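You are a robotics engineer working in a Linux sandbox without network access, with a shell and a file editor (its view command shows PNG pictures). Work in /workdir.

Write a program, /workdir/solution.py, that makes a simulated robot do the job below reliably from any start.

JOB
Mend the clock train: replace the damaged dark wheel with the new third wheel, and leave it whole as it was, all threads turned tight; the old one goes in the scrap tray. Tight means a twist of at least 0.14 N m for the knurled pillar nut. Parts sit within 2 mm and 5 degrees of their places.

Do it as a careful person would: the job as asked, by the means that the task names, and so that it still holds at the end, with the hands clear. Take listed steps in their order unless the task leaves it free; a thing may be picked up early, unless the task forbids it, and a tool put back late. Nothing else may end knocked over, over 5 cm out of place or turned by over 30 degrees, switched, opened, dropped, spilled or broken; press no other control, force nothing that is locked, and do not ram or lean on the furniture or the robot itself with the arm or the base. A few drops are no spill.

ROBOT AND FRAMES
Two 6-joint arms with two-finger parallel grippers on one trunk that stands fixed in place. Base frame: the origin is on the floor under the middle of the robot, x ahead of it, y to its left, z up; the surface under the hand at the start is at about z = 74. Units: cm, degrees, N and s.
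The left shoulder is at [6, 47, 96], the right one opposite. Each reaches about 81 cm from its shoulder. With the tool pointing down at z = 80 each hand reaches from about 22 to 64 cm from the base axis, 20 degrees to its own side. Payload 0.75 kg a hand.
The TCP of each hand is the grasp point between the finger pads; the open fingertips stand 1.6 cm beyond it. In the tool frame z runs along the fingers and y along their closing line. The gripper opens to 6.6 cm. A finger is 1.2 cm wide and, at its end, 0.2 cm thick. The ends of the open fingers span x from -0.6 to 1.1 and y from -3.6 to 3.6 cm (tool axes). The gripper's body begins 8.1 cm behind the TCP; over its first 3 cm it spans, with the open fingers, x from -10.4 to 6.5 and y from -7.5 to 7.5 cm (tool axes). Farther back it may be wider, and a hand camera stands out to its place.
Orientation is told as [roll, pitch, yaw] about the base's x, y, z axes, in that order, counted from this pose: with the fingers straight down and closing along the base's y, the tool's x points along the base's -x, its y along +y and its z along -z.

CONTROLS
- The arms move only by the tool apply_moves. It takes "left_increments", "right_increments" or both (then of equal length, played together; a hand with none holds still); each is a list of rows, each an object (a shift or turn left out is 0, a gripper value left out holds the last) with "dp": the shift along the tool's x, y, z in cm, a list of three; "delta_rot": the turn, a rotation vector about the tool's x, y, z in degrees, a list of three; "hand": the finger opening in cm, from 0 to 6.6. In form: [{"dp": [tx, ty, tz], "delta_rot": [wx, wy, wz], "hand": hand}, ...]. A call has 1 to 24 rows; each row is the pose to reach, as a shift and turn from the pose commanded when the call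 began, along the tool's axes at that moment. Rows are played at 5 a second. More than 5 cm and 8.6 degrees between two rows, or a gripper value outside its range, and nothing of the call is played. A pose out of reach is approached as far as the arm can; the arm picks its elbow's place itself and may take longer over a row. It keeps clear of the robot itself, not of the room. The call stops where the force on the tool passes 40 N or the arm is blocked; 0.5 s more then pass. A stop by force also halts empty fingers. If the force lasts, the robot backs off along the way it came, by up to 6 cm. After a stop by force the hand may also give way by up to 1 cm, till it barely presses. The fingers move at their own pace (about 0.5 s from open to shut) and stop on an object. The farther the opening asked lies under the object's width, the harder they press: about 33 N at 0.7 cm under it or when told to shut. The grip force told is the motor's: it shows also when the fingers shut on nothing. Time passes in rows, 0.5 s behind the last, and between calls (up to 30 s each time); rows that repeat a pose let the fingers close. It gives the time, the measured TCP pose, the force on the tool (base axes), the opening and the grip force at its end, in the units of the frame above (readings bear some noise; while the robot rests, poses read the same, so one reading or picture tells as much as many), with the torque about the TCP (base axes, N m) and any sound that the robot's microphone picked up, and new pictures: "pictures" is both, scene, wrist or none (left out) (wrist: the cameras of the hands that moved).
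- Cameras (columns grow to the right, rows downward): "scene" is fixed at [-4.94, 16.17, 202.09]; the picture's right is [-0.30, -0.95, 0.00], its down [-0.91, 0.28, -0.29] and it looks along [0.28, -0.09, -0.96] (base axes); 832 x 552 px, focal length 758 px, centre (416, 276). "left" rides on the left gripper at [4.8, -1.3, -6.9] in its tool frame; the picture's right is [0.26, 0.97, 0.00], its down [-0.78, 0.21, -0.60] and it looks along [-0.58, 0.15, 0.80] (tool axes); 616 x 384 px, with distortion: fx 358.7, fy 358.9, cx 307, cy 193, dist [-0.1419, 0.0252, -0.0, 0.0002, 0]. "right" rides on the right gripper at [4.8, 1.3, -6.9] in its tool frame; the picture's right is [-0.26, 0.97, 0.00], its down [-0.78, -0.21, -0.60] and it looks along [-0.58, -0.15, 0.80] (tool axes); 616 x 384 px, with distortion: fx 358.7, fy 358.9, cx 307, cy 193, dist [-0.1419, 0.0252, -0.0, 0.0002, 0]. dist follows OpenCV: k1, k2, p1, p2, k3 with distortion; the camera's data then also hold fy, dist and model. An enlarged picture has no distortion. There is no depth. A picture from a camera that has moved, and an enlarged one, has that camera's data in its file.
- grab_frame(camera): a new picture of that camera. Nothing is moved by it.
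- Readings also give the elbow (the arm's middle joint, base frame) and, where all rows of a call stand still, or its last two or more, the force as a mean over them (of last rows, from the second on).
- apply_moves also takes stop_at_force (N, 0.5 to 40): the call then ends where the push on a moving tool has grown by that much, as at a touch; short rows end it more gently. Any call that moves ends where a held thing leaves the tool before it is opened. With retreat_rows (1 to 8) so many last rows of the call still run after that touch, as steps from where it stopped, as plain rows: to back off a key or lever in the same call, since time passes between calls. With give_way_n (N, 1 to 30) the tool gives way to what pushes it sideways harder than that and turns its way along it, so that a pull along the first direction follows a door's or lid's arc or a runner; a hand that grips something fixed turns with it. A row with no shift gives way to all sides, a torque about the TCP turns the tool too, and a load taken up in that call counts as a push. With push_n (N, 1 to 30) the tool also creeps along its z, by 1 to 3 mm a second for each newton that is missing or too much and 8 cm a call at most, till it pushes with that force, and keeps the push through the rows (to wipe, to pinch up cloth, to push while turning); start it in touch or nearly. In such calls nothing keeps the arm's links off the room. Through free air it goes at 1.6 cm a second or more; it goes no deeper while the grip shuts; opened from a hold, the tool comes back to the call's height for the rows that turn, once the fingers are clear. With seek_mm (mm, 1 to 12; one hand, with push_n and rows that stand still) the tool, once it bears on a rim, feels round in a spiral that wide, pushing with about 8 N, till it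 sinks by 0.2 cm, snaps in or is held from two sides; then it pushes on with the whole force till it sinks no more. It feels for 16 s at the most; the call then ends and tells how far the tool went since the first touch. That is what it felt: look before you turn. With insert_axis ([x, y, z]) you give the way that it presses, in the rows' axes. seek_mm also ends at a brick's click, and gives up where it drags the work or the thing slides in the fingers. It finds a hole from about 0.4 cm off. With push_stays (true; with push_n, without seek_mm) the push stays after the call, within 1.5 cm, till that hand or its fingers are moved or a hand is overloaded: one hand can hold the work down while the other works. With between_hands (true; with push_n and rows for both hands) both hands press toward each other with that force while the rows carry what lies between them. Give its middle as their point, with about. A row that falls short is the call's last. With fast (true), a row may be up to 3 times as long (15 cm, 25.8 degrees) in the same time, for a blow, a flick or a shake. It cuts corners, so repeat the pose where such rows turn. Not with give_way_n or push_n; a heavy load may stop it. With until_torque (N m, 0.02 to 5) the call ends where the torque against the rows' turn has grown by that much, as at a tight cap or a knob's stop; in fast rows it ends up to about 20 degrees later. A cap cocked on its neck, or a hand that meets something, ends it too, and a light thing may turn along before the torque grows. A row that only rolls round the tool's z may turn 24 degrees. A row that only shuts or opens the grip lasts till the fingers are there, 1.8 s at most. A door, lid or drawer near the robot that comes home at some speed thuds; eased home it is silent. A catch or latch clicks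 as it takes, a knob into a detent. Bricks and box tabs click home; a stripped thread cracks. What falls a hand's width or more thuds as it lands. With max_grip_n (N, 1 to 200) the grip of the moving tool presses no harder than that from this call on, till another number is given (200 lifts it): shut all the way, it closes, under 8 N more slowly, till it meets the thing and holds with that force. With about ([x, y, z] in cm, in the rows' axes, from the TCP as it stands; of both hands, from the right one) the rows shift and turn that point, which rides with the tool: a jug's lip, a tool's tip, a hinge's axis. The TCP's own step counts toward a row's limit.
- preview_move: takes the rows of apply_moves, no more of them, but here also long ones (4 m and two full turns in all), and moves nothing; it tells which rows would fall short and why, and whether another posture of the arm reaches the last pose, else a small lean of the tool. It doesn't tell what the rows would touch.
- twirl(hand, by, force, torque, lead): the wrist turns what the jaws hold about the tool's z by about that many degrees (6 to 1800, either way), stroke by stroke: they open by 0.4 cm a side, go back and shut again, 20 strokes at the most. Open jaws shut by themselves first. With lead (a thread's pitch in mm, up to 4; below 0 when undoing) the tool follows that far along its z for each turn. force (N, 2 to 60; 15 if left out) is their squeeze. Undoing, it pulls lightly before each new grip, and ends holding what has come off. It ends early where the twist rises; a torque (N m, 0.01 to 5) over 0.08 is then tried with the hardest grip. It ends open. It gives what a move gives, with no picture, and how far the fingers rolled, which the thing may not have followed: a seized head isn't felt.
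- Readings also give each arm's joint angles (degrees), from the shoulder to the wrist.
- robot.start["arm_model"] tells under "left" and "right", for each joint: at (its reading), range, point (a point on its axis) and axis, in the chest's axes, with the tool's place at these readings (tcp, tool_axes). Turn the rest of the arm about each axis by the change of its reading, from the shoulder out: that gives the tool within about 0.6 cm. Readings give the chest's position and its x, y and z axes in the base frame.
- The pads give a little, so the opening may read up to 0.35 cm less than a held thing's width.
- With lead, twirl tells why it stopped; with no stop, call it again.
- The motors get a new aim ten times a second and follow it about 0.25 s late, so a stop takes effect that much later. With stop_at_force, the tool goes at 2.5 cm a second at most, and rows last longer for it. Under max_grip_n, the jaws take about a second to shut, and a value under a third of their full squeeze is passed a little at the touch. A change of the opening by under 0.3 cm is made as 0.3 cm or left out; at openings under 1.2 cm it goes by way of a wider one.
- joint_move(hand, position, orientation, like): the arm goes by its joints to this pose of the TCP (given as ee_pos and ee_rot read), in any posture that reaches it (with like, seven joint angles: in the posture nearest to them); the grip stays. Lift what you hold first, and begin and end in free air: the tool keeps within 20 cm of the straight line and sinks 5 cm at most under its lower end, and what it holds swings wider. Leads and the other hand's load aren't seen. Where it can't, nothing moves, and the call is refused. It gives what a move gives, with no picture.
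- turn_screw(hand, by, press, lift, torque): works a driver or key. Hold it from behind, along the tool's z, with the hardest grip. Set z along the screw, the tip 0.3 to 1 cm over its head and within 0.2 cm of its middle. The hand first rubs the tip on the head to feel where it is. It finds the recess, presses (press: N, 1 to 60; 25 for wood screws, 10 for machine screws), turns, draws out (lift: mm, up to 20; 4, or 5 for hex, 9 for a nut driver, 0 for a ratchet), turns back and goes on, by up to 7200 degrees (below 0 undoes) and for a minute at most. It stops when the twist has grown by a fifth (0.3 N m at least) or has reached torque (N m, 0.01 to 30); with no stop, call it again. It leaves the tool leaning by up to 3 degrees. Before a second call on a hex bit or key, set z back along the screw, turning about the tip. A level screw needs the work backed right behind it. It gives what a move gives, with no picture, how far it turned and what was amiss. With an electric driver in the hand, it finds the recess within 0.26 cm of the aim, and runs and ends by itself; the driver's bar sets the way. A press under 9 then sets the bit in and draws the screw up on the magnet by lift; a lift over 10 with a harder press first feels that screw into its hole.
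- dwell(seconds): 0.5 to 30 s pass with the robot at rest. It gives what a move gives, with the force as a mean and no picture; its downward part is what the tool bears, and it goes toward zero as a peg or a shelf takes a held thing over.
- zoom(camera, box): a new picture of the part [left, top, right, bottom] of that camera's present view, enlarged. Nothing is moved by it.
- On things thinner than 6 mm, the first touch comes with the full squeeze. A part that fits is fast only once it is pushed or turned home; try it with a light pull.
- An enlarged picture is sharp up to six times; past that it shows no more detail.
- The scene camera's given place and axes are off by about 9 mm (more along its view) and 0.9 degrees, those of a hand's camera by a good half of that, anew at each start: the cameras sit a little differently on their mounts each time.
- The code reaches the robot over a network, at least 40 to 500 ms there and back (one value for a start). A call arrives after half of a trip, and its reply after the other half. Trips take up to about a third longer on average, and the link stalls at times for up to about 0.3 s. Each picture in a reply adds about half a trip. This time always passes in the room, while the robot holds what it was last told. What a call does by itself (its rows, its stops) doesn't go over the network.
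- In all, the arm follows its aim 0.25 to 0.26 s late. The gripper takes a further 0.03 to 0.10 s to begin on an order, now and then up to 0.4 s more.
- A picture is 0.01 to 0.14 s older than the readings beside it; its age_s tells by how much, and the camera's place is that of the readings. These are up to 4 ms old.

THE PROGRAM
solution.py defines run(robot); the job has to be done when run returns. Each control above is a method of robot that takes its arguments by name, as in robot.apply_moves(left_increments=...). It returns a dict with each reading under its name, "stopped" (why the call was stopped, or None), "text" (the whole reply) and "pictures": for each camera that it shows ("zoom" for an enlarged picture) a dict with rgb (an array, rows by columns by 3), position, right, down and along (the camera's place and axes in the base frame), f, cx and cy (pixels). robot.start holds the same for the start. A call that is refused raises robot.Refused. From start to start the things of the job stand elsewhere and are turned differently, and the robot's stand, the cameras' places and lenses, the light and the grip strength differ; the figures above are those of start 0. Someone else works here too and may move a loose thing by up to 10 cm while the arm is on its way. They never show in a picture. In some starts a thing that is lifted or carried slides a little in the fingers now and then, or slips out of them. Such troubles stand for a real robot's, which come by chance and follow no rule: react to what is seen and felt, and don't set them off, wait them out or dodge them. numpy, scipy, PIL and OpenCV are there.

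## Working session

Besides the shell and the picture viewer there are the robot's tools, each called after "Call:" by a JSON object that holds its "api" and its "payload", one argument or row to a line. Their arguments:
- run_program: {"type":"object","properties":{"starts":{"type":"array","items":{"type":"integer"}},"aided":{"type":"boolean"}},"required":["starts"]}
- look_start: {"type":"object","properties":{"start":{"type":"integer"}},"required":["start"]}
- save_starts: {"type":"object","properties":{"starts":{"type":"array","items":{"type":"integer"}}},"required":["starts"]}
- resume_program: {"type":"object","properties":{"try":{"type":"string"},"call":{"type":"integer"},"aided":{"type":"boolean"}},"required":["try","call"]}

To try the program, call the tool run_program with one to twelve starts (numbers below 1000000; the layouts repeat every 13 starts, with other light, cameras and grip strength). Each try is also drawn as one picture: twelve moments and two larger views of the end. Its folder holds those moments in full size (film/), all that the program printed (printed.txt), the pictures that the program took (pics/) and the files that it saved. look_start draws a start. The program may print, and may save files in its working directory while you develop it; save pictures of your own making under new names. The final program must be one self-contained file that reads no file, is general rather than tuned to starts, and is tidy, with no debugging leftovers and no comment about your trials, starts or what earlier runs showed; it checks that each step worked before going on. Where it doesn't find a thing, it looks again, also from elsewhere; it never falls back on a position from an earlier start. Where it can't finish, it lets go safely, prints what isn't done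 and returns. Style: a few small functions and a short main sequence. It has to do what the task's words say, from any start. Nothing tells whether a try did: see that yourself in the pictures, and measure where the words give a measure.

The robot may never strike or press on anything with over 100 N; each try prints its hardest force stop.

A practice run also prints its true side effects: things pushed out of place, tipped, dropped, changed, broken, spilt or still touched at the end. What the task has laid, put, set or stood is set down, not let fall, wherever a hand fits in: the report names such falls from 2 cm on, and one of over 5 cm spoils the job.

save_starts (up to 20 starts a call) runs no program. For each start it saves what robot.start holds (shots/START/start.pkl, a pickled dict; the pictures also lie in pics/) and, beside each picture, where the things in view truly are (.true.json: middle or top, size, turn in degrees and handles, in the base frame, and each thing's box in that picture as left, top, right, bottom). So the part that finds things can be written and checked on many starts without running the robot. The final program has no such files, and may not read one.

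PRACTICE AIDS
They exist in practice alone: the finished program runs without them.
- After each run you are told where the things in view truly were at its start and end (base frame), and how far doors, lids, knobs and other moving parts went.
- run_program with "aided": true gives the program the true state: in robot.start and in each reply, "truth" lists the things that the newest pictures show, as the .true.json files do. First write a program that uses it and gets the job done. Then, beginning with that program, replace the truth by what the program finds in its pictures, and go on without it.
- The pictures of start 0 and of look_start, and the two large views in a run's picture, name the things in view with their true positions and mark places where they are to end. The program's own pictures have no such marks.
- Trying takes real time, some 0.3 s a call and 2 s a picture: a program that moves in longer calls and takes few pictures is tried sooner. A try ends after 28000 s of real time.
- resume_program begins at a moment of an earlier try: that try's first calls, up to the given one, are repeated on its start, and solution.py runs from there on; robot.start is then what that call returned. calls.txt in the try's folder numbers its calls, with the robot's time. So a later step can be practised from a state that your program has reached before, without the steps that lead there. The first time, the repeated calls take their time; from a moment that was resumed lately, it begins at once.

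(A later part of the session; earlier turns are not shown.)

```bash
cd /workdir; cat src/60_workshop.py src/70_plan.py
```

```text
# ---------------------------------------------------------------- finding things and moving about

class Workshop:
    """Both hands, the things on the table, and the ways to look and to move. One hand works at a time."""
    SEARCH_PLACES = [(x, y) for x in (32, 54) for y in (-24, 0, 24)]
    STRAY_PLACES = [(x, y) for x in (25, 42, 59) for y in (-32, -16, 0, 16, 32)]

    def __init__(self, robot):
        self.robot, self.busy, self.parts = robot, None, []
        self.eye, self.camera_fix, self.gains = robot.start['pictures']['scene']['position'], np.eye(4), np.ones(3)
        self.hands = [Hand(robot, side) for side in ('right', 'left')]
        self.movement, self.tray = Movement(), Tray()

    def survey(self):
        """Finds the movement, the tray and the free mat, and lets each hand learn where it truly is."""
        for hand in self.hands:
            hand.jump(hand.home)
        view = self.overview()
        self.gains = view.balance()
        self.bench = Bench(view, spun(90, (*np.mean(self.SEARCH_PLACES, 0), TABLE)))
        seen = self.search(self.movement)
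        self.movement.pose = spun(bearing(seen[:3, 0]), (*seen[:2, 3], TABLE))
        self.camera_fix = self.movement.pose @ inverse(seen)
        self.tray.pose = self.search(self.tray)
        view = self.overview()
        self.bench, self.first_picture = Bench(view.without(*self.others()), self.movement.pose), view.rgb
        self.hands = [hand for hand in self.hands[::-1] if self.calibrate(hand)]
        if not self.hands:
            raise Failed('no hand camera shows the movement')

    def viewpoints(self, hand, target):
        """The poses from which a hand's camera sees a point from afar."""
        point = hand.mount[:3, 3] + 28 * hand.mount[:3, :3] @ unit([0, -.1, 1])
        poses = [tool_pose(target, bearing(target - hand.chain.shoulder) + yaw, lean, point)
                 for lean in (-8, 4, 16) for yaw in (-15, 15, -40, 40)]
        relief = self.relief()
        return [pose for pose in poses if relief.allows(hand, pose, FULL_GAP, 5, 25)]

    def calibrate(self, hand):
        """Looks at the movement, if need be from several places; tells whether it was made out."""
        for pose in self.viewpoints(hand, carry(self.movement.pose, UP * 4))[:4]:
            self.travel(hand, pose)
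            view = hand.picture()
            hand.gains = hand.gains * view.balance()
            if hand.find_mount(view) and hand.sight(view, self.movement.bulk):
                self.check_direction(view)
                return True
        return False

    def check_direction(self, view):
        """Turns the movement's frame round if the bridge's jewels lie the other way."""
        rings = np.vstack([circle(.3, NUT_SEAT, x) for x in ARBORS.values()])
        self.movement.pose = max((self.movement.pose @ spun(half) for half in (0, 180)),
                                 key=lambda pose: view.share(carry(pose, rings), 'no brass'))

    def loose_parts(self):
        return [part for part in self.parts if not part.fitted and all(hand.part is not part for hand in self.hands)]

    def others(self, thing=None):
        """The shapes of all that stands on the table, but for one thing and what the hands hold."""
        self.movement.fitted = {part.key for part in self.parts if part.fitted} if self.parts else self.movement.fitted
        things = [self.movement, self.tray] + self.loose_parts()
        shapes = [each.bulk for each in things if each is not thing and each.pose is not None]
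        if thing in self.parts and thing.fitted:
            shapes[0] = movement_shape(self.movement.fitted - {thing.key}).moved(self.movement.pose)
        return shapes

    def relief(self, thing=None, spare=0):
        return Relief(self.bench, self.others(thing), spare)

    def scene_view(self, reply):
        view = View(next(iter(reply['pictures'].values())), self.gains)
        view.pose = self.camera_fix @ view.pose
        return view

    def clear_view(self):
        """Parks the hands. An arm that would then hide much of the table from the scene camera swings inward."""
        table = lattice((24, -30, TABLE), (62, 30, TABLE), 3)
        for hand in self.hands:
            inward = -UP * np.sign(hand.home[1, 3])
            poses = [swung(hand.home, hand.chain.shoulder, inward * yaw) for yaw in (0, 35, 50, 65)]
            best = np.argmin(np.array([hand.hides(pose, self.eye, table) for pose in poses]) + [0, .2, .22, .24])
            if best:
                if np.linalg.norm((hand.pose - poses[best])[:3, 3]) > 5:
                    self.park()
                    self.busy = hand
                    hand.follow([hand.joints_for(poses[best])])
                return
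        self.park()

    def overview(self):
        self.clear_view()
        return self.scene_view(self.robot.grab_frame(camera='scene'))

    def close_up(self, overview, place, radius=14):
        self.clear_view()
        size = np.array(overview.valid.shape[::-1])
        half = np.minimum(size / size[1] * radius * overview.f / np.linalg.norm(place - overview.pose[:3, 3]), size / 2)
        middle = np.clip(overview.project(place), half, size - half)
        box = np.r_[middle - half, middle + half].astype(int).tolist()
        return self.scene_view(self.robot.zoom(camera='scene', box=box))

    def hand_view(self, place):
        """A picture of a place on the table from the nearest hand that gets to see it, or None."""
        for hand in sorted(self.hands, key=lambda hand: abs(hand.home[1, 3] - place[1])):
            for pose in self.viewpoints(hand, np.r_[place[:2], TABLE]):
                self.travel(hand, pose, FULL_GAP)
                return hand.unhidden(hand.picture())
        return None

    def masked(self, view, thing):
        """A view less the things that could be taken for the given one."""
        solids = [solid for shape in self.others(thing) for solid in shape.solids if solid[0] not in ('wood', 'red')]
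        return view.without(Shape(solids)) if solids else view

    def spot(self, view, thing, place, reach):
        """The pose of a thing that a view shows within reach of a place, or None."""
        spread = [1, 1, 1.2, 1, 1, 6] if thing is self.movement else [.8, .8, .6, *thing.wobble]
        view = self.masked(view, thing)
        fit = locate(view, thing.shape, thing.guesses(place), reach, spread)
        enough = fit.support > .5 and fit.count * max(fit.support + .3, 1) > thing.least_edges
        pose = thing.borne_out(view, fit.pose) if enough else None
        if pose is None or thing is self.movement:
            return pose
        return self.grounded(thing, pose, thing.middle(pose) - view.pose[:3, 3])

    def grounded(self, thing, pose, way):
        """The pose slid along a line till the thing rests on the table, in the tray or, if it fell, on a block."""
        place = thing.middle(pose)
        in_tray = thing is not self.tray and self.tray.holds(place)
        ground = TABLE + (self.tray.floor if in_tray else thing.astray * self.bench.read(self.bench.tops, place))
        return shifted(pose, way * (ground - carry(pose, thing.feet)[:, 2].min()) / way[2])

    def outlooks(self, thing):
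        """The scene camera's view, then the hands' from place to place; each with its places and a closer look.

        What was found before is sought round its last place and more widely; what has gone astray, only where the
        scene has changed.
        """
        overview = self.overview()
        last = [] if thing.pose is None else [thing.middle(thing.pose)[:2]]
        if thing.astray:
            change = np.abs(cv2.blur(np.log((overview.rgb + 20) / (self.first_picture + 20)), (3, 3))).max(2)
            overview.valid *= cv2.dilate(np.uint8(change > .25), np.ones((19, 19), np.uint8))
        yield overview, last + self.STRAY_PLACES if last else self.SEARCH_PLACES, lambda at: self.close_up(overview, at)
        for place in last + self.SEARCH_PLACES:
            view = self.hand_view(place)
            if view:
                yield view, [place], lambda near: self.hand_view(near) or view

    def search(self, thing):
        """Looks for a thing all over the table, and gives its pose."""
        for view, places, closer in self.outlooks(thing):
            guesses, tried = [pose for place in places for poses in thing.guesses(place) for pose in poses], []
            for pose in candidates(self.masked(view, thing), thing.shape, guesses, 13 if places[1:] else 17):
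                place = thing.middle(pose)
                if len(tried) <= min(len(places), 6) and all(np.linalg.norm(place - other) > 3 for other in tried):
                    tried.append(place)
                    found = self.spot(closer(place), thing, place, 3)
                    if found is not None:
                        return found
        raise Failed(f'the {thing.name} is nowhere to be seen')

    def search_movement(self, wheel):
        """Looks from several sides for a wheel that lies among the others; gives its pose, or None."""
        views = [self.close_up(self.overview(), wheel.middle(wheel.seat))]
        for hand in self.hands:
            for pose in self.viewpoints(hand, wheel.middle(wheel.seat))[2:4]:
                self.travel(hand, pose, FULL_GAP)
                views.append(hand.unhidden(self.look(hand)))
        views = [view.without(*(part.bulk for part in self.loose_parts() if part is not wheel)) for view in views]
        pose, clarity = wheel.lodged_pose(views, carry(self.movement.pose, lattice((-13, -7.5, 1), (13, 7.5, 9), .3)))
        return pose if clarity > (.55 if wheel.standing_pose(views)[1] > .65 else .3) else None

    def review(self, things):
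        """Finds things anew, in case they were moved. One that does not show keeps its last place."""
        view = self.overview()
        for thing in things:
            place = thing.middle(thing.pose)
            seen = self.spot(self.close_up(view, place), thing, place, 4)
            with contextlib.suppress(Failed):
                thing.pose = self.search(thing) if seen is None else seen

    def look(self, hand):
        """A picture of a hand's camera; the hand's place is corrected by what it shows of the movement."""
        view = hand.picture()
        hand.sight(view, self.others()[0])
        return view

    def raised(self, hand, pose, height):
        """The pose lifted till fingers and load are at a height, and drawn in as far as the arm's length demands."""
        pose = shifted(pose, UP * max(0, height - carry(pose, hand.lowest_points()).min(0)[2]))
        for _ in range(12):
            joints = hand.joints_for(pose)
            if joints is not None and joints[2] > 14:
                break
            pose = shifted(pose, .6 * unit((hand.chain.shoulder - pose[:3, 3]) * [1, 1, 0]))
        return pose

    def lift(self, hand, by):
        hand.line(self.raised(hand, shifted(hand.pose, UP * by), TABLE), speed=1.5)

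    def travel(self, hand, goal, gap=None):
        """Takes a hand to a pose: up, over whatever lies between, and down. To a near one it may go straight."""
        if self.busy is not hand:
            self.park()
        self.busy, relief = hand, self.relief()
        for height in [TABLE] * int(np.linalg.norm((goal - hand.pose)[:3, 3]) < 4) + [86, 91, 97, 103]:
            first, second = (self.raised(hand, pose, height) for pose in (hand.pose, goal))
            up, top = hand.straight(hand.pose, first, hand.joints), hand.joints_for(second)
            down = None if top is None else hand.straight(second, goal, top)
            if up and down and relief.passable(hand, up[-1], top):
                return hand.follow(up + [top] + down, gap=gap)
        raise Failed(f'the {hand.side} hand finds no free way')

    def come_over(self, hand, part, goal, gap=None):
        """Takes a hand over a part's seat. Leaning there, its camera sees little, so it first looks from behind."""
        back = shifted(goal, goal[:3, 2] * [-1, -1, 0] * part.look_back + UP)
        if not part.lodged and np.linalg.norm((back - goal)[:2, 3]) > 3 and self.relief().allows(hand, back, hand.gap):
            self.travel(hand, back, gap)
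            self.look(hand)
        self.travel(hand, goal, gap)

    def park(self):
        """Takes the hand that is at work out of the way."""
        if self.busy:
            self.travel(self.busy, self.busy.home)
            self.busy = None


# ---------------------------------------------------------------- planning
# A hold is (its effort, hand, lean, height): one way to have a part in the fingers, whatever the spin.

HOVER, SPARES, STEADY_BEND = 4., (1.25, .5, 0), 40


def effort(hand, poses):
    """How awkward a tool pose, or each of several, is for an arm; infinite out of its reach."""
    slack = hand.chain.slack(poses)
    twist = wrap(bearing(poses[..., :3, 1].T) - 90 - bearing((poses[..., :3, 3] - hand.chain.shoulder).T))
    lean, roll = np.degrees([np.arccos(-poses[..., 2, 2].clip(-1, 1)), np.arcsin(np.abs(poses[..., 2, 1]).clip(0, 1))])
    return np.where(slack > .5, lean / 40 + (twist / 110) ** 2 + roll / 15 + np.maximum(0, 4 - slack) / 3, np.inf)


def sweep(relief, hand, nut, lean):
    """The first and the last spin of the widest stroke that a hand can give a nut with its arm steady."""
    outward = bearing(carry(inverse(nut.seat), hand.chain.shoulder)) + 180
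    runs = [[outward]]
    for spin in outward + np.arange(-160, 161, 5):
        if relief.allows(hand, nut.seat @ nut.grasp(spin, lean), nut.opening, bend=STEADY_BEND):
            runs[-1].append(spin)
        else:
            runs.append([spin + 5])
    widest = max(runs, key=len)
    return widest[min(1, len(widest) - 1)], widest[-1]


def seat_poses(relief, hand, part, hold):
    """The tool poses that put a held part on its seat, each with its effort, the easiest first."""
    poses = np.array([part.seat @ spun(spin) @ inverse(hold) for spin in part.seat_spins])
    efforts = effort(hand, poses) + part.blindness(poses)
    for index in np.argsort(efforts):
        if efforts[index] < np.inf and relief.workable(hand, poses[index], part, part.lift):
            yield efforts[index], poses[index]


def fitting_holds(shop, part):
    """The holds in which a part can be taken from its seat or put on it."""
    holds, relief = [], shop.relief(part)
    for hand in shop.hands:
        for rank, lean in enumerate(part.leans):
            if isinstance(part, Nut):
                first, last = sweep(relief, hand, part, lean)
                midway = effort(hand, part.seat @ part.grasp((first + last) / 2, lean))
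                efforts = [600 / (last - first) + lean / 25 + midway] if last - first > 35 else []
            else:
                efforts = [next(seat_poses(relief, hand, part, inverse(part.grasp(spin, lean))), [np.inf])[0] + rank / 2
                           for spin in part.spins[:2]]
            holds += [(min(efforts), hand, lean, None)] if min(efforts, default=np.inf) < np.inf else []
    if not holds:
        raise Failed(f'the seat of the {part.name} is out of reach')
    return sorted(holds, key=lambda hold: hold[0])


def all_holds(shop, part):
    ways = [(lean, None) for lean in part.leans] + list(part.other_holds)
    return [(0, hand, *way) for hand in shop.hands for way in ways]


def grasps(relief, part, pose, holds, spins):
    """Each hold and grasp with which a part can be taken from a pose, the easiest first."""
    options = [(hold, part.grasp(spin, *hold[2:])) for hold in holds for spin in spins]
    efforts = [hold[0] + effort(hold[1], pose @ grasp) for hold, grasp in options]
    rise = part.lift if part.fitted and pose is part.pose else HOVER
    for index in np.argsort(efforts):
        hold, grasp = options[index]
        if efforts[index] < np.inf and relief.workable(hold[1], pose @ grasp, part, rise):
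            yield hold, grasp


def lying_poses(shop, relief, part, in_tray):
    """All poses in which a part could be laid in the tray, or on free mat; and the drawbacks of each.

    The nuts are to leave the mat beside the movement to the bridge, and no wheel is to roll against the trunk.
    """
    bench, poses, drawbacks = shop.bench, [], []
    free = np.insert(bench.places[::6, ::6][relief.room[::6, ::6] > 1], 2, TABLE, axis=1)
    places = carry(shop.tray.pose, [UP * shop.tray.floor]) if in_tray else free
    detour = np.linalg.norm(places - part.seat[:3, 3], axis=1) / 20
    if isinstance(part, Wheel):
        detour += 2 * ramp(places[:, 0], TRUNK_FRONT + 11, TRUNK_FRONT + 5)
    if isinstance(part, Nut):
        detour += 1.5 * ramp(np.abs(carry(inverse(shop.movement.pose), places)[:, 0]), 16, 11)
    for azimuth in bearing(shop.movement.pose[:3, 0]) + np.arange(0, 360, 15):
        room = bench.read(relief.room, places[:, None] + carry(spun(azimuth), part.footprint)).min(1) + in_tray
        poses += [spun(azimuth, place) @ part.rests[0] for place in places[room > .6]]
        drawbacks += list((1 / room.clip(.6, 4) + detour)[room > .6])
    return np.reshape(poses, (-1, 4, 4)), np.array(drawbacks)


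def resting_pose(shop, hand, part, grasp, holds, spare):
    """Where a hand best lays a part: on the mat, for one of the holds to take it again; without any, in the tray."""
    relief = shop.relief(part, spare)
    lying, drawbacks = lying_poses(shop, relief, part, not holds)
    takers = [(extra, other, lying @ part.grasp(half, *way)) for extra, other, *way in holds for half in (0, 180)]
    later = np.array([extra + effort(other, poses) for extra, other, poses in takers] or [0 * drawbacks])
    poses = np.concatenate([lying @ part.tipping(grasp) @ spun(half - yaw_of(grasp)) for half in (0, 180)])
    poses[:, 2, 3] += np.clip(TABLE - carry(poses @ grasp, finger_points(part.opening)[:60])[..., 2].min(1), 0, 1.7)
    efforts = effort(hand, poses @ grasp) + np.tile(drawbacks + later.min(0), 2)
    order = np.argsort(efforts)[:np.isfinite(efforts).sum()]
    for batch in np.array_split(order, len(order) // 200 + 1):
        batch = batch[relief.clears(poses[batch] @ grasp, part.opening)]
        places = batch % max(len(lying), 1)
        clear = [relief.clears(taken[places], part.opening) & (cost[places] < later.min(0)[places] + 1.5)
                 for (_, _, taken), cost in zip(takers, later)]
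        for index in batch[np.any(clear, 0)][:20] if holds else batch:
            rest = lying[index % len(lying)]
            rolled = [swung(rest, rest[:3, 3], UP * roll) for roll in {0, part.roll * spare, -part.roll * spare}]
            if relief.workable(hand, poses[index] @ grasp, part, HOVER) and (
                    not holds or all(any(grasps(relief, part, pose, holds, (0, 180))) for pose in rolled)):
                return poses[index]
    return None


def first_move(shop, part, holds, next_holds):
    """A hand and grasp, of the holds, to take a part with, and a pose to lay it in for the next holds; or None."""
    for spare in SPARES + (-.25,) * (not part.fitted):
        relief, useless = shop.relief(part, 0 if part.fitted else min(spare, .5)), []
        for hold, grasp in grasps(relief, part, part.pose, holds, part.spins):
            pose = None if hold in useless else resting_pose(shop, hold[1], part, grasp, next_holds, max(spare, 0))
            if pose is not None:
                return hold[1], grasp, pose
            useless.append(hold)
    return None


def drag_move(shop, part):
    """A hand, its pose with the fingertips at a part, and the way to draw that into the open; or None."""
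    relief, roomy, outline = shop.relief(part, -.25), shop.relief(part, .5), part.outline(part.pose)
    touches = sorted(((hand, pose) for hand in shop.hands for pose in part.touches()), key=lambda touch: effort(*touch))
    touches = [touch for touch in touches if relief.allows(*touch, part.drag_gap, -.5)]
    ways = [length * heading(azimuth) for length in (3, 5, 8, 12) for azimuth in range(0, 360, 20)]
    ways.sort(key=lambda way: np.linalg.norm(way) / 4 - shop.bench.read(relief.room, outline + way).clip(0, 2).min())
    for way in ways if touches else ():
        under = shop.bench.read(relief.known, np.linspace(outline, outline + way, 8))
        if under[-1].max() == 0 and np.diff(np.sum(under > part.drag_lift, 1)).max() <= 0 and any(
                grasps(roomy, part, shifted(part.pose, way), all_holds(shop, part), part.spins)):
            for hand, pose in touches:
                shifts = way, UP * HOVER, way + UP * HOVER
                if all(relief.allows(hand, shifted(pose, shift), part.drag_gap) for shift in shifts):
                    return hand, pose, way
    return None


def last_move(shop, hand, holds):
    """The pose in which a hand is to lay its part, and the grasp; at a pinch it is laid askew, or for any hold."""
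    part, grasp = hand.part, inverse(hand.hold)
    options = [(grasp, holds, spare) for spare in SPARES]
    options += [(grasp @ swung(np.eye(4), FINGERTIP, (0, tilt, 0)), holds, 0) for tilt in (5, -5, 10, -10)]
    for grasp, takers, spare in options + [(grasp, all_holds(shop, part), 0)]:
        pose = resting_pose(shop, hand, part, grasp, takers, spare)
        if pose is not None:
            return pose, grasp
    raise Failed(f'there is no place to lay the {part.name}')
```

```bash
cd /workdir; cat src/80_steps.py src/90_main.py
```

```text
# ---------------------------------------------------------------- taking and laying down

def find_near(shop, hand, part, hover):
    """The pose of a loose part as a hand sees it from behind its pose over it, else from around that; or None."""
    place, gap, relief = part.middle(part.pose), part.opening + 2.5, shop.relief(part)
    back = shifted(hover, hover[:3, 2] * [-1, -1, 0] * part.step_back)
    around = [swung(hover @ frame(position=(x, 0, -3)), place, UP * yaw) for x, yaw in ((0, 25), (0, -25), (3, 0))]
    around = [pose for pose in around if relief.allows(hand, pose, gap)]
    for pose in [back if relief.allows(hand, back, gap) else hover] + around:
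        shop.travel(hand, pose, gap)
        seen = shop.spot(hand.unhidden(shop.look(hand)), part, place, 4)
        if seen is not None:
            return seen
    return None


def approach(shop, hand, part, grasp):
    """Brings the open fingers over a part and looks; gives the grasp as it then is, or None to plan anew."""
    planned = part.pose @ grasp
    hover = shifted(planned, UP * HOVER)
    if part.fitted or part.lodged:
        shop.come_over(hand, part, hover, part.opening)
        shop.look(hand)
        return grasp
    seen = find_near(shop, hand, part, hover)
    part.pose = shop.search(part) if seen is None else seen
    grasp = min((spun(spin) @ grasp for spin in part.spins),
                key=lambda each: np.abs(difference(part.pose @ each, planned)).sum())
    miss = difference(part.pose @ grasp, planned)
    near = seen is not None and np.linalg.norm(miss[:3]) < 3 and np.linalg.norm(miss[3:]) < 20
    return grasp if near and shop.relief(part, -.25).workable(hand, part.pose @ grasp, part, HOVER) else None


def close_on(hand, part, grasp):
    """Lowers the fingers round a part and shuts them; tells whether they have it."""
    goal = shifted(part.pose @ grasp, -UP * part.dig * part.fitted)
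    hand.line(shifted(goal, UP * 2.5), speed=2, gap=part.opening)
    hand.line(goal, speed=1, free=False)
    hand.settle(goal, across=.12, height=.1, tries=3)
    if part.dig and not part.fitted:
        hand.line(shifted(goal, -UP * part.dig), speed=.2, free=False)
    hand.grip(0)
    if not -.32 < hand.gap - part.width < (.55 if part.lodged else .18):
        hand.grip(part.opening)
        hand.line(shifted(goal, UP * HOVER))
        if part.lodged:
            raise Failed(f'the fingers missed the {part.name}')
        return False
    hand.seize(part, grasp)
    return True


def take(shop, hand, part, grasp):
    """Lifts a part just clear of its place; tells whether the hand has it."""
    grasp = approach(shop, hand, part, grasp)
    if grasp is None or not close_on(hand, part, grasp):
        return False
    if part.fitted and isinstance(part, Nut):
        unscrew(shop, hand, part)
    else:
        hand.line(shifted(hand.pose, UP * 1.5), speed=.5)
    if part.fitted and isinstance(part, Wheel):
        shop.lift(hand, part.lift - 1.5)
    part.fitted = part.lodged = False
    return True


def sink(hand, goal, heights, push=3.):
    """Goes down toward a pose, height by height, till the tool bears on something; tells whether it did."""
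    hand.line(shifted(goal, UP * heights[0]), speed=1, free=False)
    unloaded = hand.force[2]
    for height in heights[1:]:
        hand.line(shifted(goal, UP * height), speed=.3, free=False)
        if hand.force[2] - unloaded > push:
            return True
    return False


def let_go(shop, hand, part, pose, *gaps):
    """Opens the fingers, gap by gap, so that a part that starts to roll comes to rest between them; then lifts them."""
    part.pose, hand.part = pose, None
    hand.relax()
    for gap in gaps:
        hand.play([hand.aim] * 4, gap)
    shop.lift(hand, HOVER)


def place_is_free(shop, view, part, pose):
    """Whether a view shows the tray, or bare mat, where a part is to lie."""
    tray = shop.tray
    if tray.holds(part.middle(pose)):
        return refine(shop.masked(view, tray), tray.shape, tray.pose, tray.pose, [.3] * 3 + [1] * 3).support > .75
    return view.share(part.outline(pose), 'mat') > .85


def lay(shop, hand, holds):
    """Sets the held part down on the mat, for one of the holds to take it again; without any, in the tray."""
    part = hand.part
    for last_try in (False, False, True):
        pose, grasp = last_move(shop, hand, holds)
        shop.travel(hand, shifted(pose @ grasp, UP * HOVER))
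        if place_is_free(shop, hand.unhidden(shop.look(hand)), part, pose) or last_try:
            break
        shop.review([shop.tray] + shop.loose_parts())
    sink(hand, pose @ grasp, np.r_[.7, .15:-.9:-.25])
    let_go(shop, hand, part, shop.grounded(part, pose, UP), part.width + .6, max(part.opening, 3))
    seen = shop.spot(hand.unhidden(shop.look(hand)), part, part.middle(part.pose), 4)
    part.pose = part.pose if seen is None else seen


def slide(hand, touch, way):
    """Presses the shut fingertips on a part's top, and draws it along the table."""
    if sink(hand, touch, np.r_[1.2:-1.3:-.25], 4):
        pressing = hand.aim - hand.lag.mean(0)
        path = hand.straight(hand.pose_at(pressing), shifted(hand.pose_at(pressing), way), pressing) or []
        hand.follow([pressing] + path, speed=.4, free=False)


def hoist(hand, wheel, touch, way):
    """Pinches the top of a lying wheel's rim, lifts it aside, sets it on the rim and lets it tip back."""
    way = way + (carry(wheel.pose, UP * DISCS[wheel.key][1]) - carry(touch, FINGERTIP)) * [2, 2, 0]
    hand.line(touch, speed=.4, free=False)
    hand.grip(0)
    for shift in (0, way):
        hand.line(shifted(touch, shift + UP * (wheel.drag_lift + .5)), speed=1)
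    sink(hand, shifted(touch, way), np.r_[1.2:-.6:-.25])
    hand.relax()
    for gap in (1.2, 3):
        hand.play([hand.aim] * 4, gap)


def drag(shop, part, hand, touch, way):
    """Draws a part away with the fingertips, if it still lies where it did, and looks where it has got to."""
    place, seen = part.middle(part.pose), find_near(shop, hand, part, shifted(touch, UP * HOVER))
    part.pose = shop.search(part) if seen is None else seen
    if np.linalg.norm(part.middle(part.pose) - place) > 2:
        return
    touch = min(part.touches(), key=lambda each: np.abs(difference(each, touch)).sum())
    shop.travel(hand, shifted(touch, UP * HOVER), part.drag_gap)
    hand.line(shifted(touch, UP * 1.5), speed=1.5)
    hand.settle(shifted(touch, UP * 1.2), across=.12)
    if isinstance(part, Wheel):
        hoist(hand, part, touch, way)
    else:
        slide(hand, touch, way)
    part.pose = shifted(part.pose, carry(hand.pose - touch, FINGERTIP) * [1, 1, 0])
    shop.lift(hand, HOVER)
    shop.review([part])


def make_room(shop, part):
    """Draws a part that lies too tight to be gripped into the open, or else moves the nearest nut out of its way."""
    move = None if part.lodged else drag_move(shop, part)
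    if move:
        return drag(shop, part, *move)
    outline = part.outline(part.pose)
    nuts = [(np.linalg.norm(outline - nut.middle(nut.pose), axis=1).min(), nut) for nut in shop.loose_parts()
            if isinstance(nut, Nut) and not isinstance(part, Nut)]
    distance, nut = min(nuts, key=lambda each: each[0], default=(np.inf, None))
    if distance > 6:
        raise Failed(f'the {part.name} lies out of reach')
    return bring(shop, nut, fitting_holds(shop, nut))


def straighten(shop, wheel):
    """Takes a wheel that leans in its hole by the top, and sets it upright."""
    holds = [(0, hand, lean, 5.1) for hand in shop.hands for lean in (0, 15, 30)]
    hold, grasp = next(grasps(shop.relief(wheel), wheel, wheel.pose, holds, wheel.spins), (None, None))
    if hold and close_on(hold[1], wheel, approach(shop, hold[1], wheel, grasp)):
        hold[1].line(wheel.seat @ inverse(hold[1].hold), speed=.3, free=False)
        let_go(shop, hold[1], wheel, wheel.seat, wheel.opening)


def check_train(shop):
    """While the bridge is off, looks at the wheels in the movement and straightens those that were knocked askew."""
    fitted = [part for part in shop.parts if part.fitted]
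    for _ in range(5) if all(isinstance(part, Wheel) for part in fitted) else ():
        view = shop.close_up(shop.overview(), carry(shop.movement.pose, UP * BRIDGE_SEAT))
        wheel, pose = min(((wheel, wheel.standing_pose([view])[0]) for wheel in fitted), key=lambda each: each[1][2, 2])
        if angle(pose[:3, 2], UP) < 3.5:
            return
        wheel.pose = pose
        straighten(shop, wheel)
        wheel.pose = wheel.seat


def bring(shop, part, next_holds):
    """Lays a part on the mat so that one of the next holds can take it; without any, in the tray."""
    for _ in range(6):
        if part.fitted:
            check_train(shop)
        move = first_move(shop, part, (fitting_holds if part.fitted else all_holds)(shop, part), next_holds)
        if move is None and part.fitted:
            raise Failed(f'there is no place to lay the {part.name}')
        if move is None:
            make_room(shop, part)
        elif take(shop, move[0], part, move[1]):
            hand, grasp, pose = move
            shop.travel(hand, shifted(pose @ grasp, UP * HOVER))
            hand.gauge(shop.look(hand))
            return lay(shop, hand, next_holds)
    raise Failed(f'the {part.name} could not be picked up')


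def fetch(shop, part):
    """Takes a loose part in a hold in which it can be fitted, if need be after laying it elsewhere; gives the hand."""
    holds = fitting_holds(shop, part)
    for _ in range(7):
        options = (option for spare in SPARES[1:]
                   for option in grasps(shop.relief(part, spare), part, part.pose, holds, part.spins))
        hold, grasp = next(options, (None, None))
        if hold is None:
            bring(shop, part, holds)
        elif take(shop, hold[1], part, grasp):
            shop.lift(hold[1], HOVER - 1.5)
            hold[1].gauge(shop.look(hold[1]))
            return hold[1]
    raise Failed(f'the {part.name} could not be picked up')


# ---------------------------------------------------------------- fitting

PECKS = [(0, 0), (0, 0), (.12, 0), (-.12, 0), (0, .12), (0, -.12), (.22, .1), (-.22, -.1), (.22, -.1), (-.22, .1)]


def line_up(shop, hand, seat, across):
    """Brings the held part just over a seat, after a last look; gives the tool's pose with the part on it."""
    part = hand.part
    hand.line(shifted(seat, UP * (part.entry + .7)) @ inverse(hand.hold), speed=1.5)
    hand.gauge(shop.look(hand))
    goal = seat @ inverse(hand.hold)
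    hand.settle(shifted(goal, UP * (part.entry + .45)), hand.hold[:3, 3], across, height=.2, twist=part.twist)
    return goal


def peck(shop, hand, seat):
    """Sinks the held part toward a seat; gives how high over the seat it comes to bear."""
    sink(hand, line_up(shop, hand, seat, .05), np.arange(hand.part.entry + .2, -.25, -.22), 4)
    return (hand.pose @ hand.hold - seat)[2, 3]


def find_holes(shop, hand, seat):
    """Lowers the held wheel or bridge, here and there, till it goes in; tells whether it did.

    The camera tells little of how far off the part is. The first touch beside the hole makes up for that.
    """
    part = hand.part
    ways = np.array([heading(yaw_of(hand.pose) + quarter) for quarter in (0, 90)])
    for count, offset in enumerate(PECKS):
        rise = peck(shop, hand, shifted(seat, offset @ ways))
        if rise < .3:
            return True
        if count == 0 and abs(rise - part.entry) < .35:
            sight_line = hand.pose[:3, :3] @ (hand.hold - hand.mount)[:3, 3]
            seat = shifted(seat, sight_line * (rise - part.entry) / sight_line[2])
        hand.line(shifted(hand.pose, UP * (part.entry + .5 - rise)), speed=.5, free=False)
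    return False


def find_stud(shop, hand, seat):
    """Feels the held nut onto its stud; tells whether it seems to sit there. The arm yields outward as it presses."""
    nut, inward = hand.part, unit((hand.chain.shoulder - seat[:3, 3]) * [1, 1, 0])
    goal = line_up(shop, hand, shifted(seat, .15 * inward), .08)
    hand.line(shifted(goal, UP * (nut.entry + .1)), speed=.3, free=False)
    hand.play([hand.aim] * 2, push_n=5, seek_mm=4, insert_axis=(-hand.reading[2, :3]).tolist())
    miss = (hand.pose @ hand.hold - seat)[:3, 3]
    return np.linalg.norm(miss[:2]) < .55 and -.35 < miss[2] < nut.entry


def insert(shop, hand):
    """Lowers the held part till it is in its hole or on its studs, and keeps hold of it; tells whether it went in."""
    part = hand.part
    goal = next(seat_poses(shop.relief(part, -.25), hand, part, hand.hold), (None, None))[1]
    if goal is None:
        return False
    seat, aside = goal @ hand.hold, part.sidestep * shop.movement.pose[:3, 0]
    shop.come_over(hand, part, shifted(goal, aside + UP * part.lift))
    hand.gauge(shop.look(hand))
    hand.line(shifted(seat, aside + UP * (part.entry + 1.2)) @ inverse(hand.hold), speed=1.5)
    if (find_stud if isinstance(part, Nut) else find_holes)(shop, hand, seat):
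        return True
    shop.lift(hand, part.lift - (hand.pose @ hand.hold - seat)[2, 3])
    return False


def put_in(shop, hand, part):
    """Brings the held part onto its seat, a nut by turning it down tight; tells whether that worked."""
    if isinstance(part, Nut):
        return any(insert(shop, hand) and screw_on(shop, hand, part) for _ in range(2))
    return insert(shop, hand)


def fit(shop, part):
    """Fetches a loose part and puts it in its place."""
    if part.lodged:
        bring(shop, part, fitting_holds(shop, part))
    for _ in range(3):
        check_train(shop)
        hand = fetch(shop, part)
        if put_in(shop, hand, part):
            let_go(shop, hand, part, part.seat, part.opening)
            part.fitted = True
            return
        lay(shop, hand, fitting_holds(shop, part))
    raise Failed(f'the {part.name} does not go into its place')


# ---------------------------------------------------------------- threads

class Wrench:
    """A hand that turns a nut on its stud, stroke by stroke."""
    EASY_GRIP = 1.7

    def __init__(self, shop, hand, nut):
        self.shop, self.hand, self.nut, self.misses = shop, hand, nut, 0
        self.lean = min(nut.leans, key=lambda lean: abs(lean - angle(hand.pose[:3, 2], -UP)))
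        self.ends = sweep(shop.relief(nut), hand, nut, self.lean)
        hand.part, nut.fitted, nut.undone = None, True, np.clip(nut.undone, 0, nut.TURNS)

    @property
    def spin(self):
        return self.ends[0] + (yaw_of(inverse(self.nut.seat) @ self.hand.pose) - self.ends[0] + 15) % 360 - 15

    def pose(self, spin):
        return self.nut.seated @ self.nut.grasp(spin, self.lean)

    def offset(self):
        """How far the pads are off their place on the nut, in the tool's frame."""
        return carry(inverse(self.pose(self.spin)) @ self.hand.pose, FINGERTIP) - FINGERTIP

    def grips(self):
        return abs(self.hand.gap - self.nut.width) < .4

    def swing(self, start, by, climb, gap, pace=None, **options):
        """Sets the fingers to a gap, then turns a pose round the stud as it climbs; tells whether it got there."""
        hand, path = self.hand, [self.hand.joints]
        for share in np.linspace(0, 1, int(abs(by) / (pace or (12 if self.lean else 23))) + 2)[1:]:
            pose = shifted(swung(start, self.nut.seat[:3, 3], UP * by * share), UP * climb * share)
            path.append(hand.joints_for(pose, path[-1]))
            if path[-1] is None:
                raise Failed(f'the {self.nut.name} is out of reach')
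        aims = hand.aims_along(path, 1.5)
        return hand.play([hand.aim] + aims + aims[-1:], gap, fast=True, **options)

    def set_on(self, spin):
        self.hand.settle(self.pose(spin), across=.2, height=.2, twist=3, tries=4)
        if np.linalg.norm(self.offset()) > .45:
            self.start_over()

    def start_over(self):
        """Lifts the fingers clear of a nut that they have missed, looks, and lowers them round it again."""
        self.misses += 1
        if self.misses > 2:
            raise Lost(f'the fingers get no hold on the {self.nut.name}')
        hand, spin = self.hand, np.clip(self.spin, *self.ends)
        hand.line(shifted(hand.pose, UP * 2), speed=1, free=False)
        hand.line(shifted(self.pose(spin), UP * 2.2), speed=1, free=False, gap=self.nut.opening)
        self.shop.look(hand)
        hand.line(self.pose(spin), speed=1, free=False)
        self.set_on(spin)

    def go_back(self, spin):
        """Swings the open fingers to a spin."""
        self.swing(self.pose(self.spin), spin - self.spin, 0, self.nut.opening)
        self.set_on(spin)

    def stroke(self, spin, gap=0, press=0., **options):
        """Grips the nut and turns it to a spin, following its thread; tells whether it got there.

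        The pads may roll off a nut that resists. They are then set round it again.
        """
        hand, nut, first = self.hand, self.nut, self.spin
        start = shifted(self.pose(first) @ frame(position=self.offset() * [1, 0, 1]), -UP * press)
        done = self.swing(start, spin - first, (spin - first) / 360 * nut.PITCH, gap, **options)
        if not self.grips():
            self.start_over()
            return False
        self.misses, nut.undone = 0, nut.undone + (self.spin - first) / 360
        hand.feel(FINGERTIP, nut.middle(nut.seated))
        return done

    def comes_off(self):
        """Pulls at the nut, if it is gripped. If that lifts it off its stud, it is in the hand from then on."""
        hand, nut, start = self.hand, self.nut, self.hand.pose
        for pull in (.8, 1.4, 2) if self.grips() else ():
            hand.line(shifted(start, UP * pull), speed=.7, free=False)
            risen = carry(hand.pose - start, FINGERTIP)[2]
            if not self.grips():
                self.start_over()
                return False
            if hand.force[2] < -9:
                break
            if risen > .5:
                nut.fitted, nut.undone, nut.pose = False, nut.TURNS, shifted(nut.seated, UP * risen)
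                hand.seize(nut, nut.grasp(self.spin, self.lean))
                return True
        hand.line(start, free=False)
        return False

    def run_down(self):
        """Turns the nut down with an easy grip till it meets the bridge."""
        for _ in range(int(10 * 360 / np.ptp(self.ends))):
            self.go_back(self.ends[1])
            free = self.stroke(self.ends[0], self.EASY_GRIP, until_torque=.1)
            if self.nut.undone < (-1.5 if free else .5):
                return

    def tighten(self, twist):
        """Turns on slowly with the full grip; tells whether the twist came up so far before the pads slipped."""
        self.go_back(min(self.spin + 40, self.ends[1]))
        return not self.stroke(self.spin - 40, pace=2.5, until_torque=twist) and self.grips()


def unscrew(shop, hand, nut):
    """Undoes the gripped nut till a pull lifts it off its stud, and keeps hold of it."""
    wrench = Wrench(shop, hand, nut)
    hand.feel(FINGERTIP, nut.middle(nut.seated))
    if wrench.ends[1] - wrench.spin > 120:
        wrench.stroke(wrench.spin + 80)
    for _ in range(int(13 * 360 / np.ptp(wrench.ends))):
        wrench.stroke(wrench.ends[1])
        if nut.undone > nut.TURNS - .1 and wrench.comes_off():
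            return
        wrench.go_back(wrench.ends[0])
    raise Failed(f'the {nut.name} does not come off')


def screw_on(shop, hand, nut):
    """Turns the nut, which rests on its stud, down and tight. If its thread does not take, it stays in the hand."""
    wrench = Wrench(shop, hand, nut)
    if wrench.spin - wrench.ends[0] < 100:
        wrench.stroke(min(wrench.spin + 40, wrench.ends[1]), press=.2)
    wrench.stroke(wrench.ends[0], press=.2)
    if wrench.comes_off():
        return False
    for twist in [np.clip(.009 * hand.squeeze, .17, .24)] + [.15] * 4:
        wrench.run_down()
        if wrench.tighten(twist):
            return True
    print(f'The {nut.name} is turned as far as the pads hold, but its twist is not confirmed.')
    return True


# ---------------------------------------------------------------- the job

def list_parts(shop):
    """The parts that have to come out, in their order, and the new wheel, which is looked for."""
    movement = shop.movement
    new = Wheel('new wheel', 'third', movement)
    shop.parts = [Nut('first pillar nut', PILLARS[0], movement, (PILLARS[0], 0, NUT_SEAT)),
                  Nut('second pillar nut', PILLARS[1], movement, (PILLARS[1], 0, NUT_SEAT)),
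                  Bridge('train bridge', 'bridge', movement, (0, 0, BRIDGE_SEAT)),
                  Wheel('escape wheel', 'escape', movement), Wheel('damaged wheel', 'third', movement, 'dark'),
                  new, Wheel('centre wheel', 'centre', movement)]
    new.fitted, new.pose = False, None
    new.pose = shop.search(new)
    return shop.parts[:-1]


def take_out(shop, part):
    bring(shop, part, fitting_holds(shop, part))


def scrap(shop, part):
    """Lays a part in the tray and looks whether it is there."""
    for _ in range(3):
        bring(shop, part, [])
        shop.review([shop.tray, part])
        if shop.tray.holds(part.middle(part.pose)):
            return
    raise Failed(f'the {part.name} does not stay in the tray')


def free_hand(shop):
    """Lets the hand that is at work lay down what it holds, or open and lift clear."""
    hand = shop.busy
    if hand and not hand.part and hand.gap < 3:
        hand.grip(max(hand.gap + 1, 2))
    if hand:
        hand.line(shop.raised(hand, hand.pose, 86), speed=1.5, free=False)
    if hand and hand.part:
        lay(shop, hand, all_holds(shop, hand.part))


def find_again(shop, part):
    """Looks for what a stray part may have hit, then for the part. If it lies nowhere, it is on its seat."""
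    part.fitted, part.lodged, part.astray = False, False, True
    shop.review([other for other in shop.loose_parts() if other is not part])
    try:
        part.pose = shop.search(part)
    except Failed:
        seen = shop.search_movement(part) if isinstance(part, Wheel) else None
        part.fitted, part.lodged, part.pose = (True, False, part.seated) if seen is None else (False, True, seen)


def persist(shop, step, part):
    """Does a step; where that fails, frees the hand, finds the part again and begins anew."""
    for _ in range(3):
        try:
            return step(shop, part)
        except Failed as trouble:
            print(f'Trying again: {trouble}.')
            with contextlib.suppress(Lost):
                free_hand(shop)
            if isinstance(trouble, Lost) or part.astray or not part.fitted:
                find_again(shop, part)
    return step(shop, part)


def run(robot):
    shop, undone = Workshop(robot), ['find the parts and mend the train']
    try:
        shop.survey()
        first_nut, second_nut, bridge, escape, damaged, new = list_parts(shop)
        steps = [(take_out, part) for part in (first_nut, second_nut, bridge, escape)] + [(scrap, damaged)]
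        steps += [(fit, part) for part in (new, escape, bridge, second_nut, first_nut)]
        undone = [f'{step.__name__.replace("_", " ")} the {part.name}' for step, part in steps]
        for step, part in steps:
            persist(shop, step, part)
            undone.pop(0)
        shop.park()
    except (Failed, robot.Refused) as trouble:
        print(f'Stopped: {trouble}. Not done: {", ".join(undone) or "park the hand"}.')
        with contextlib.suppress(Failed, robot.Refused):
            free_hand(shop)
            shop.park()
```

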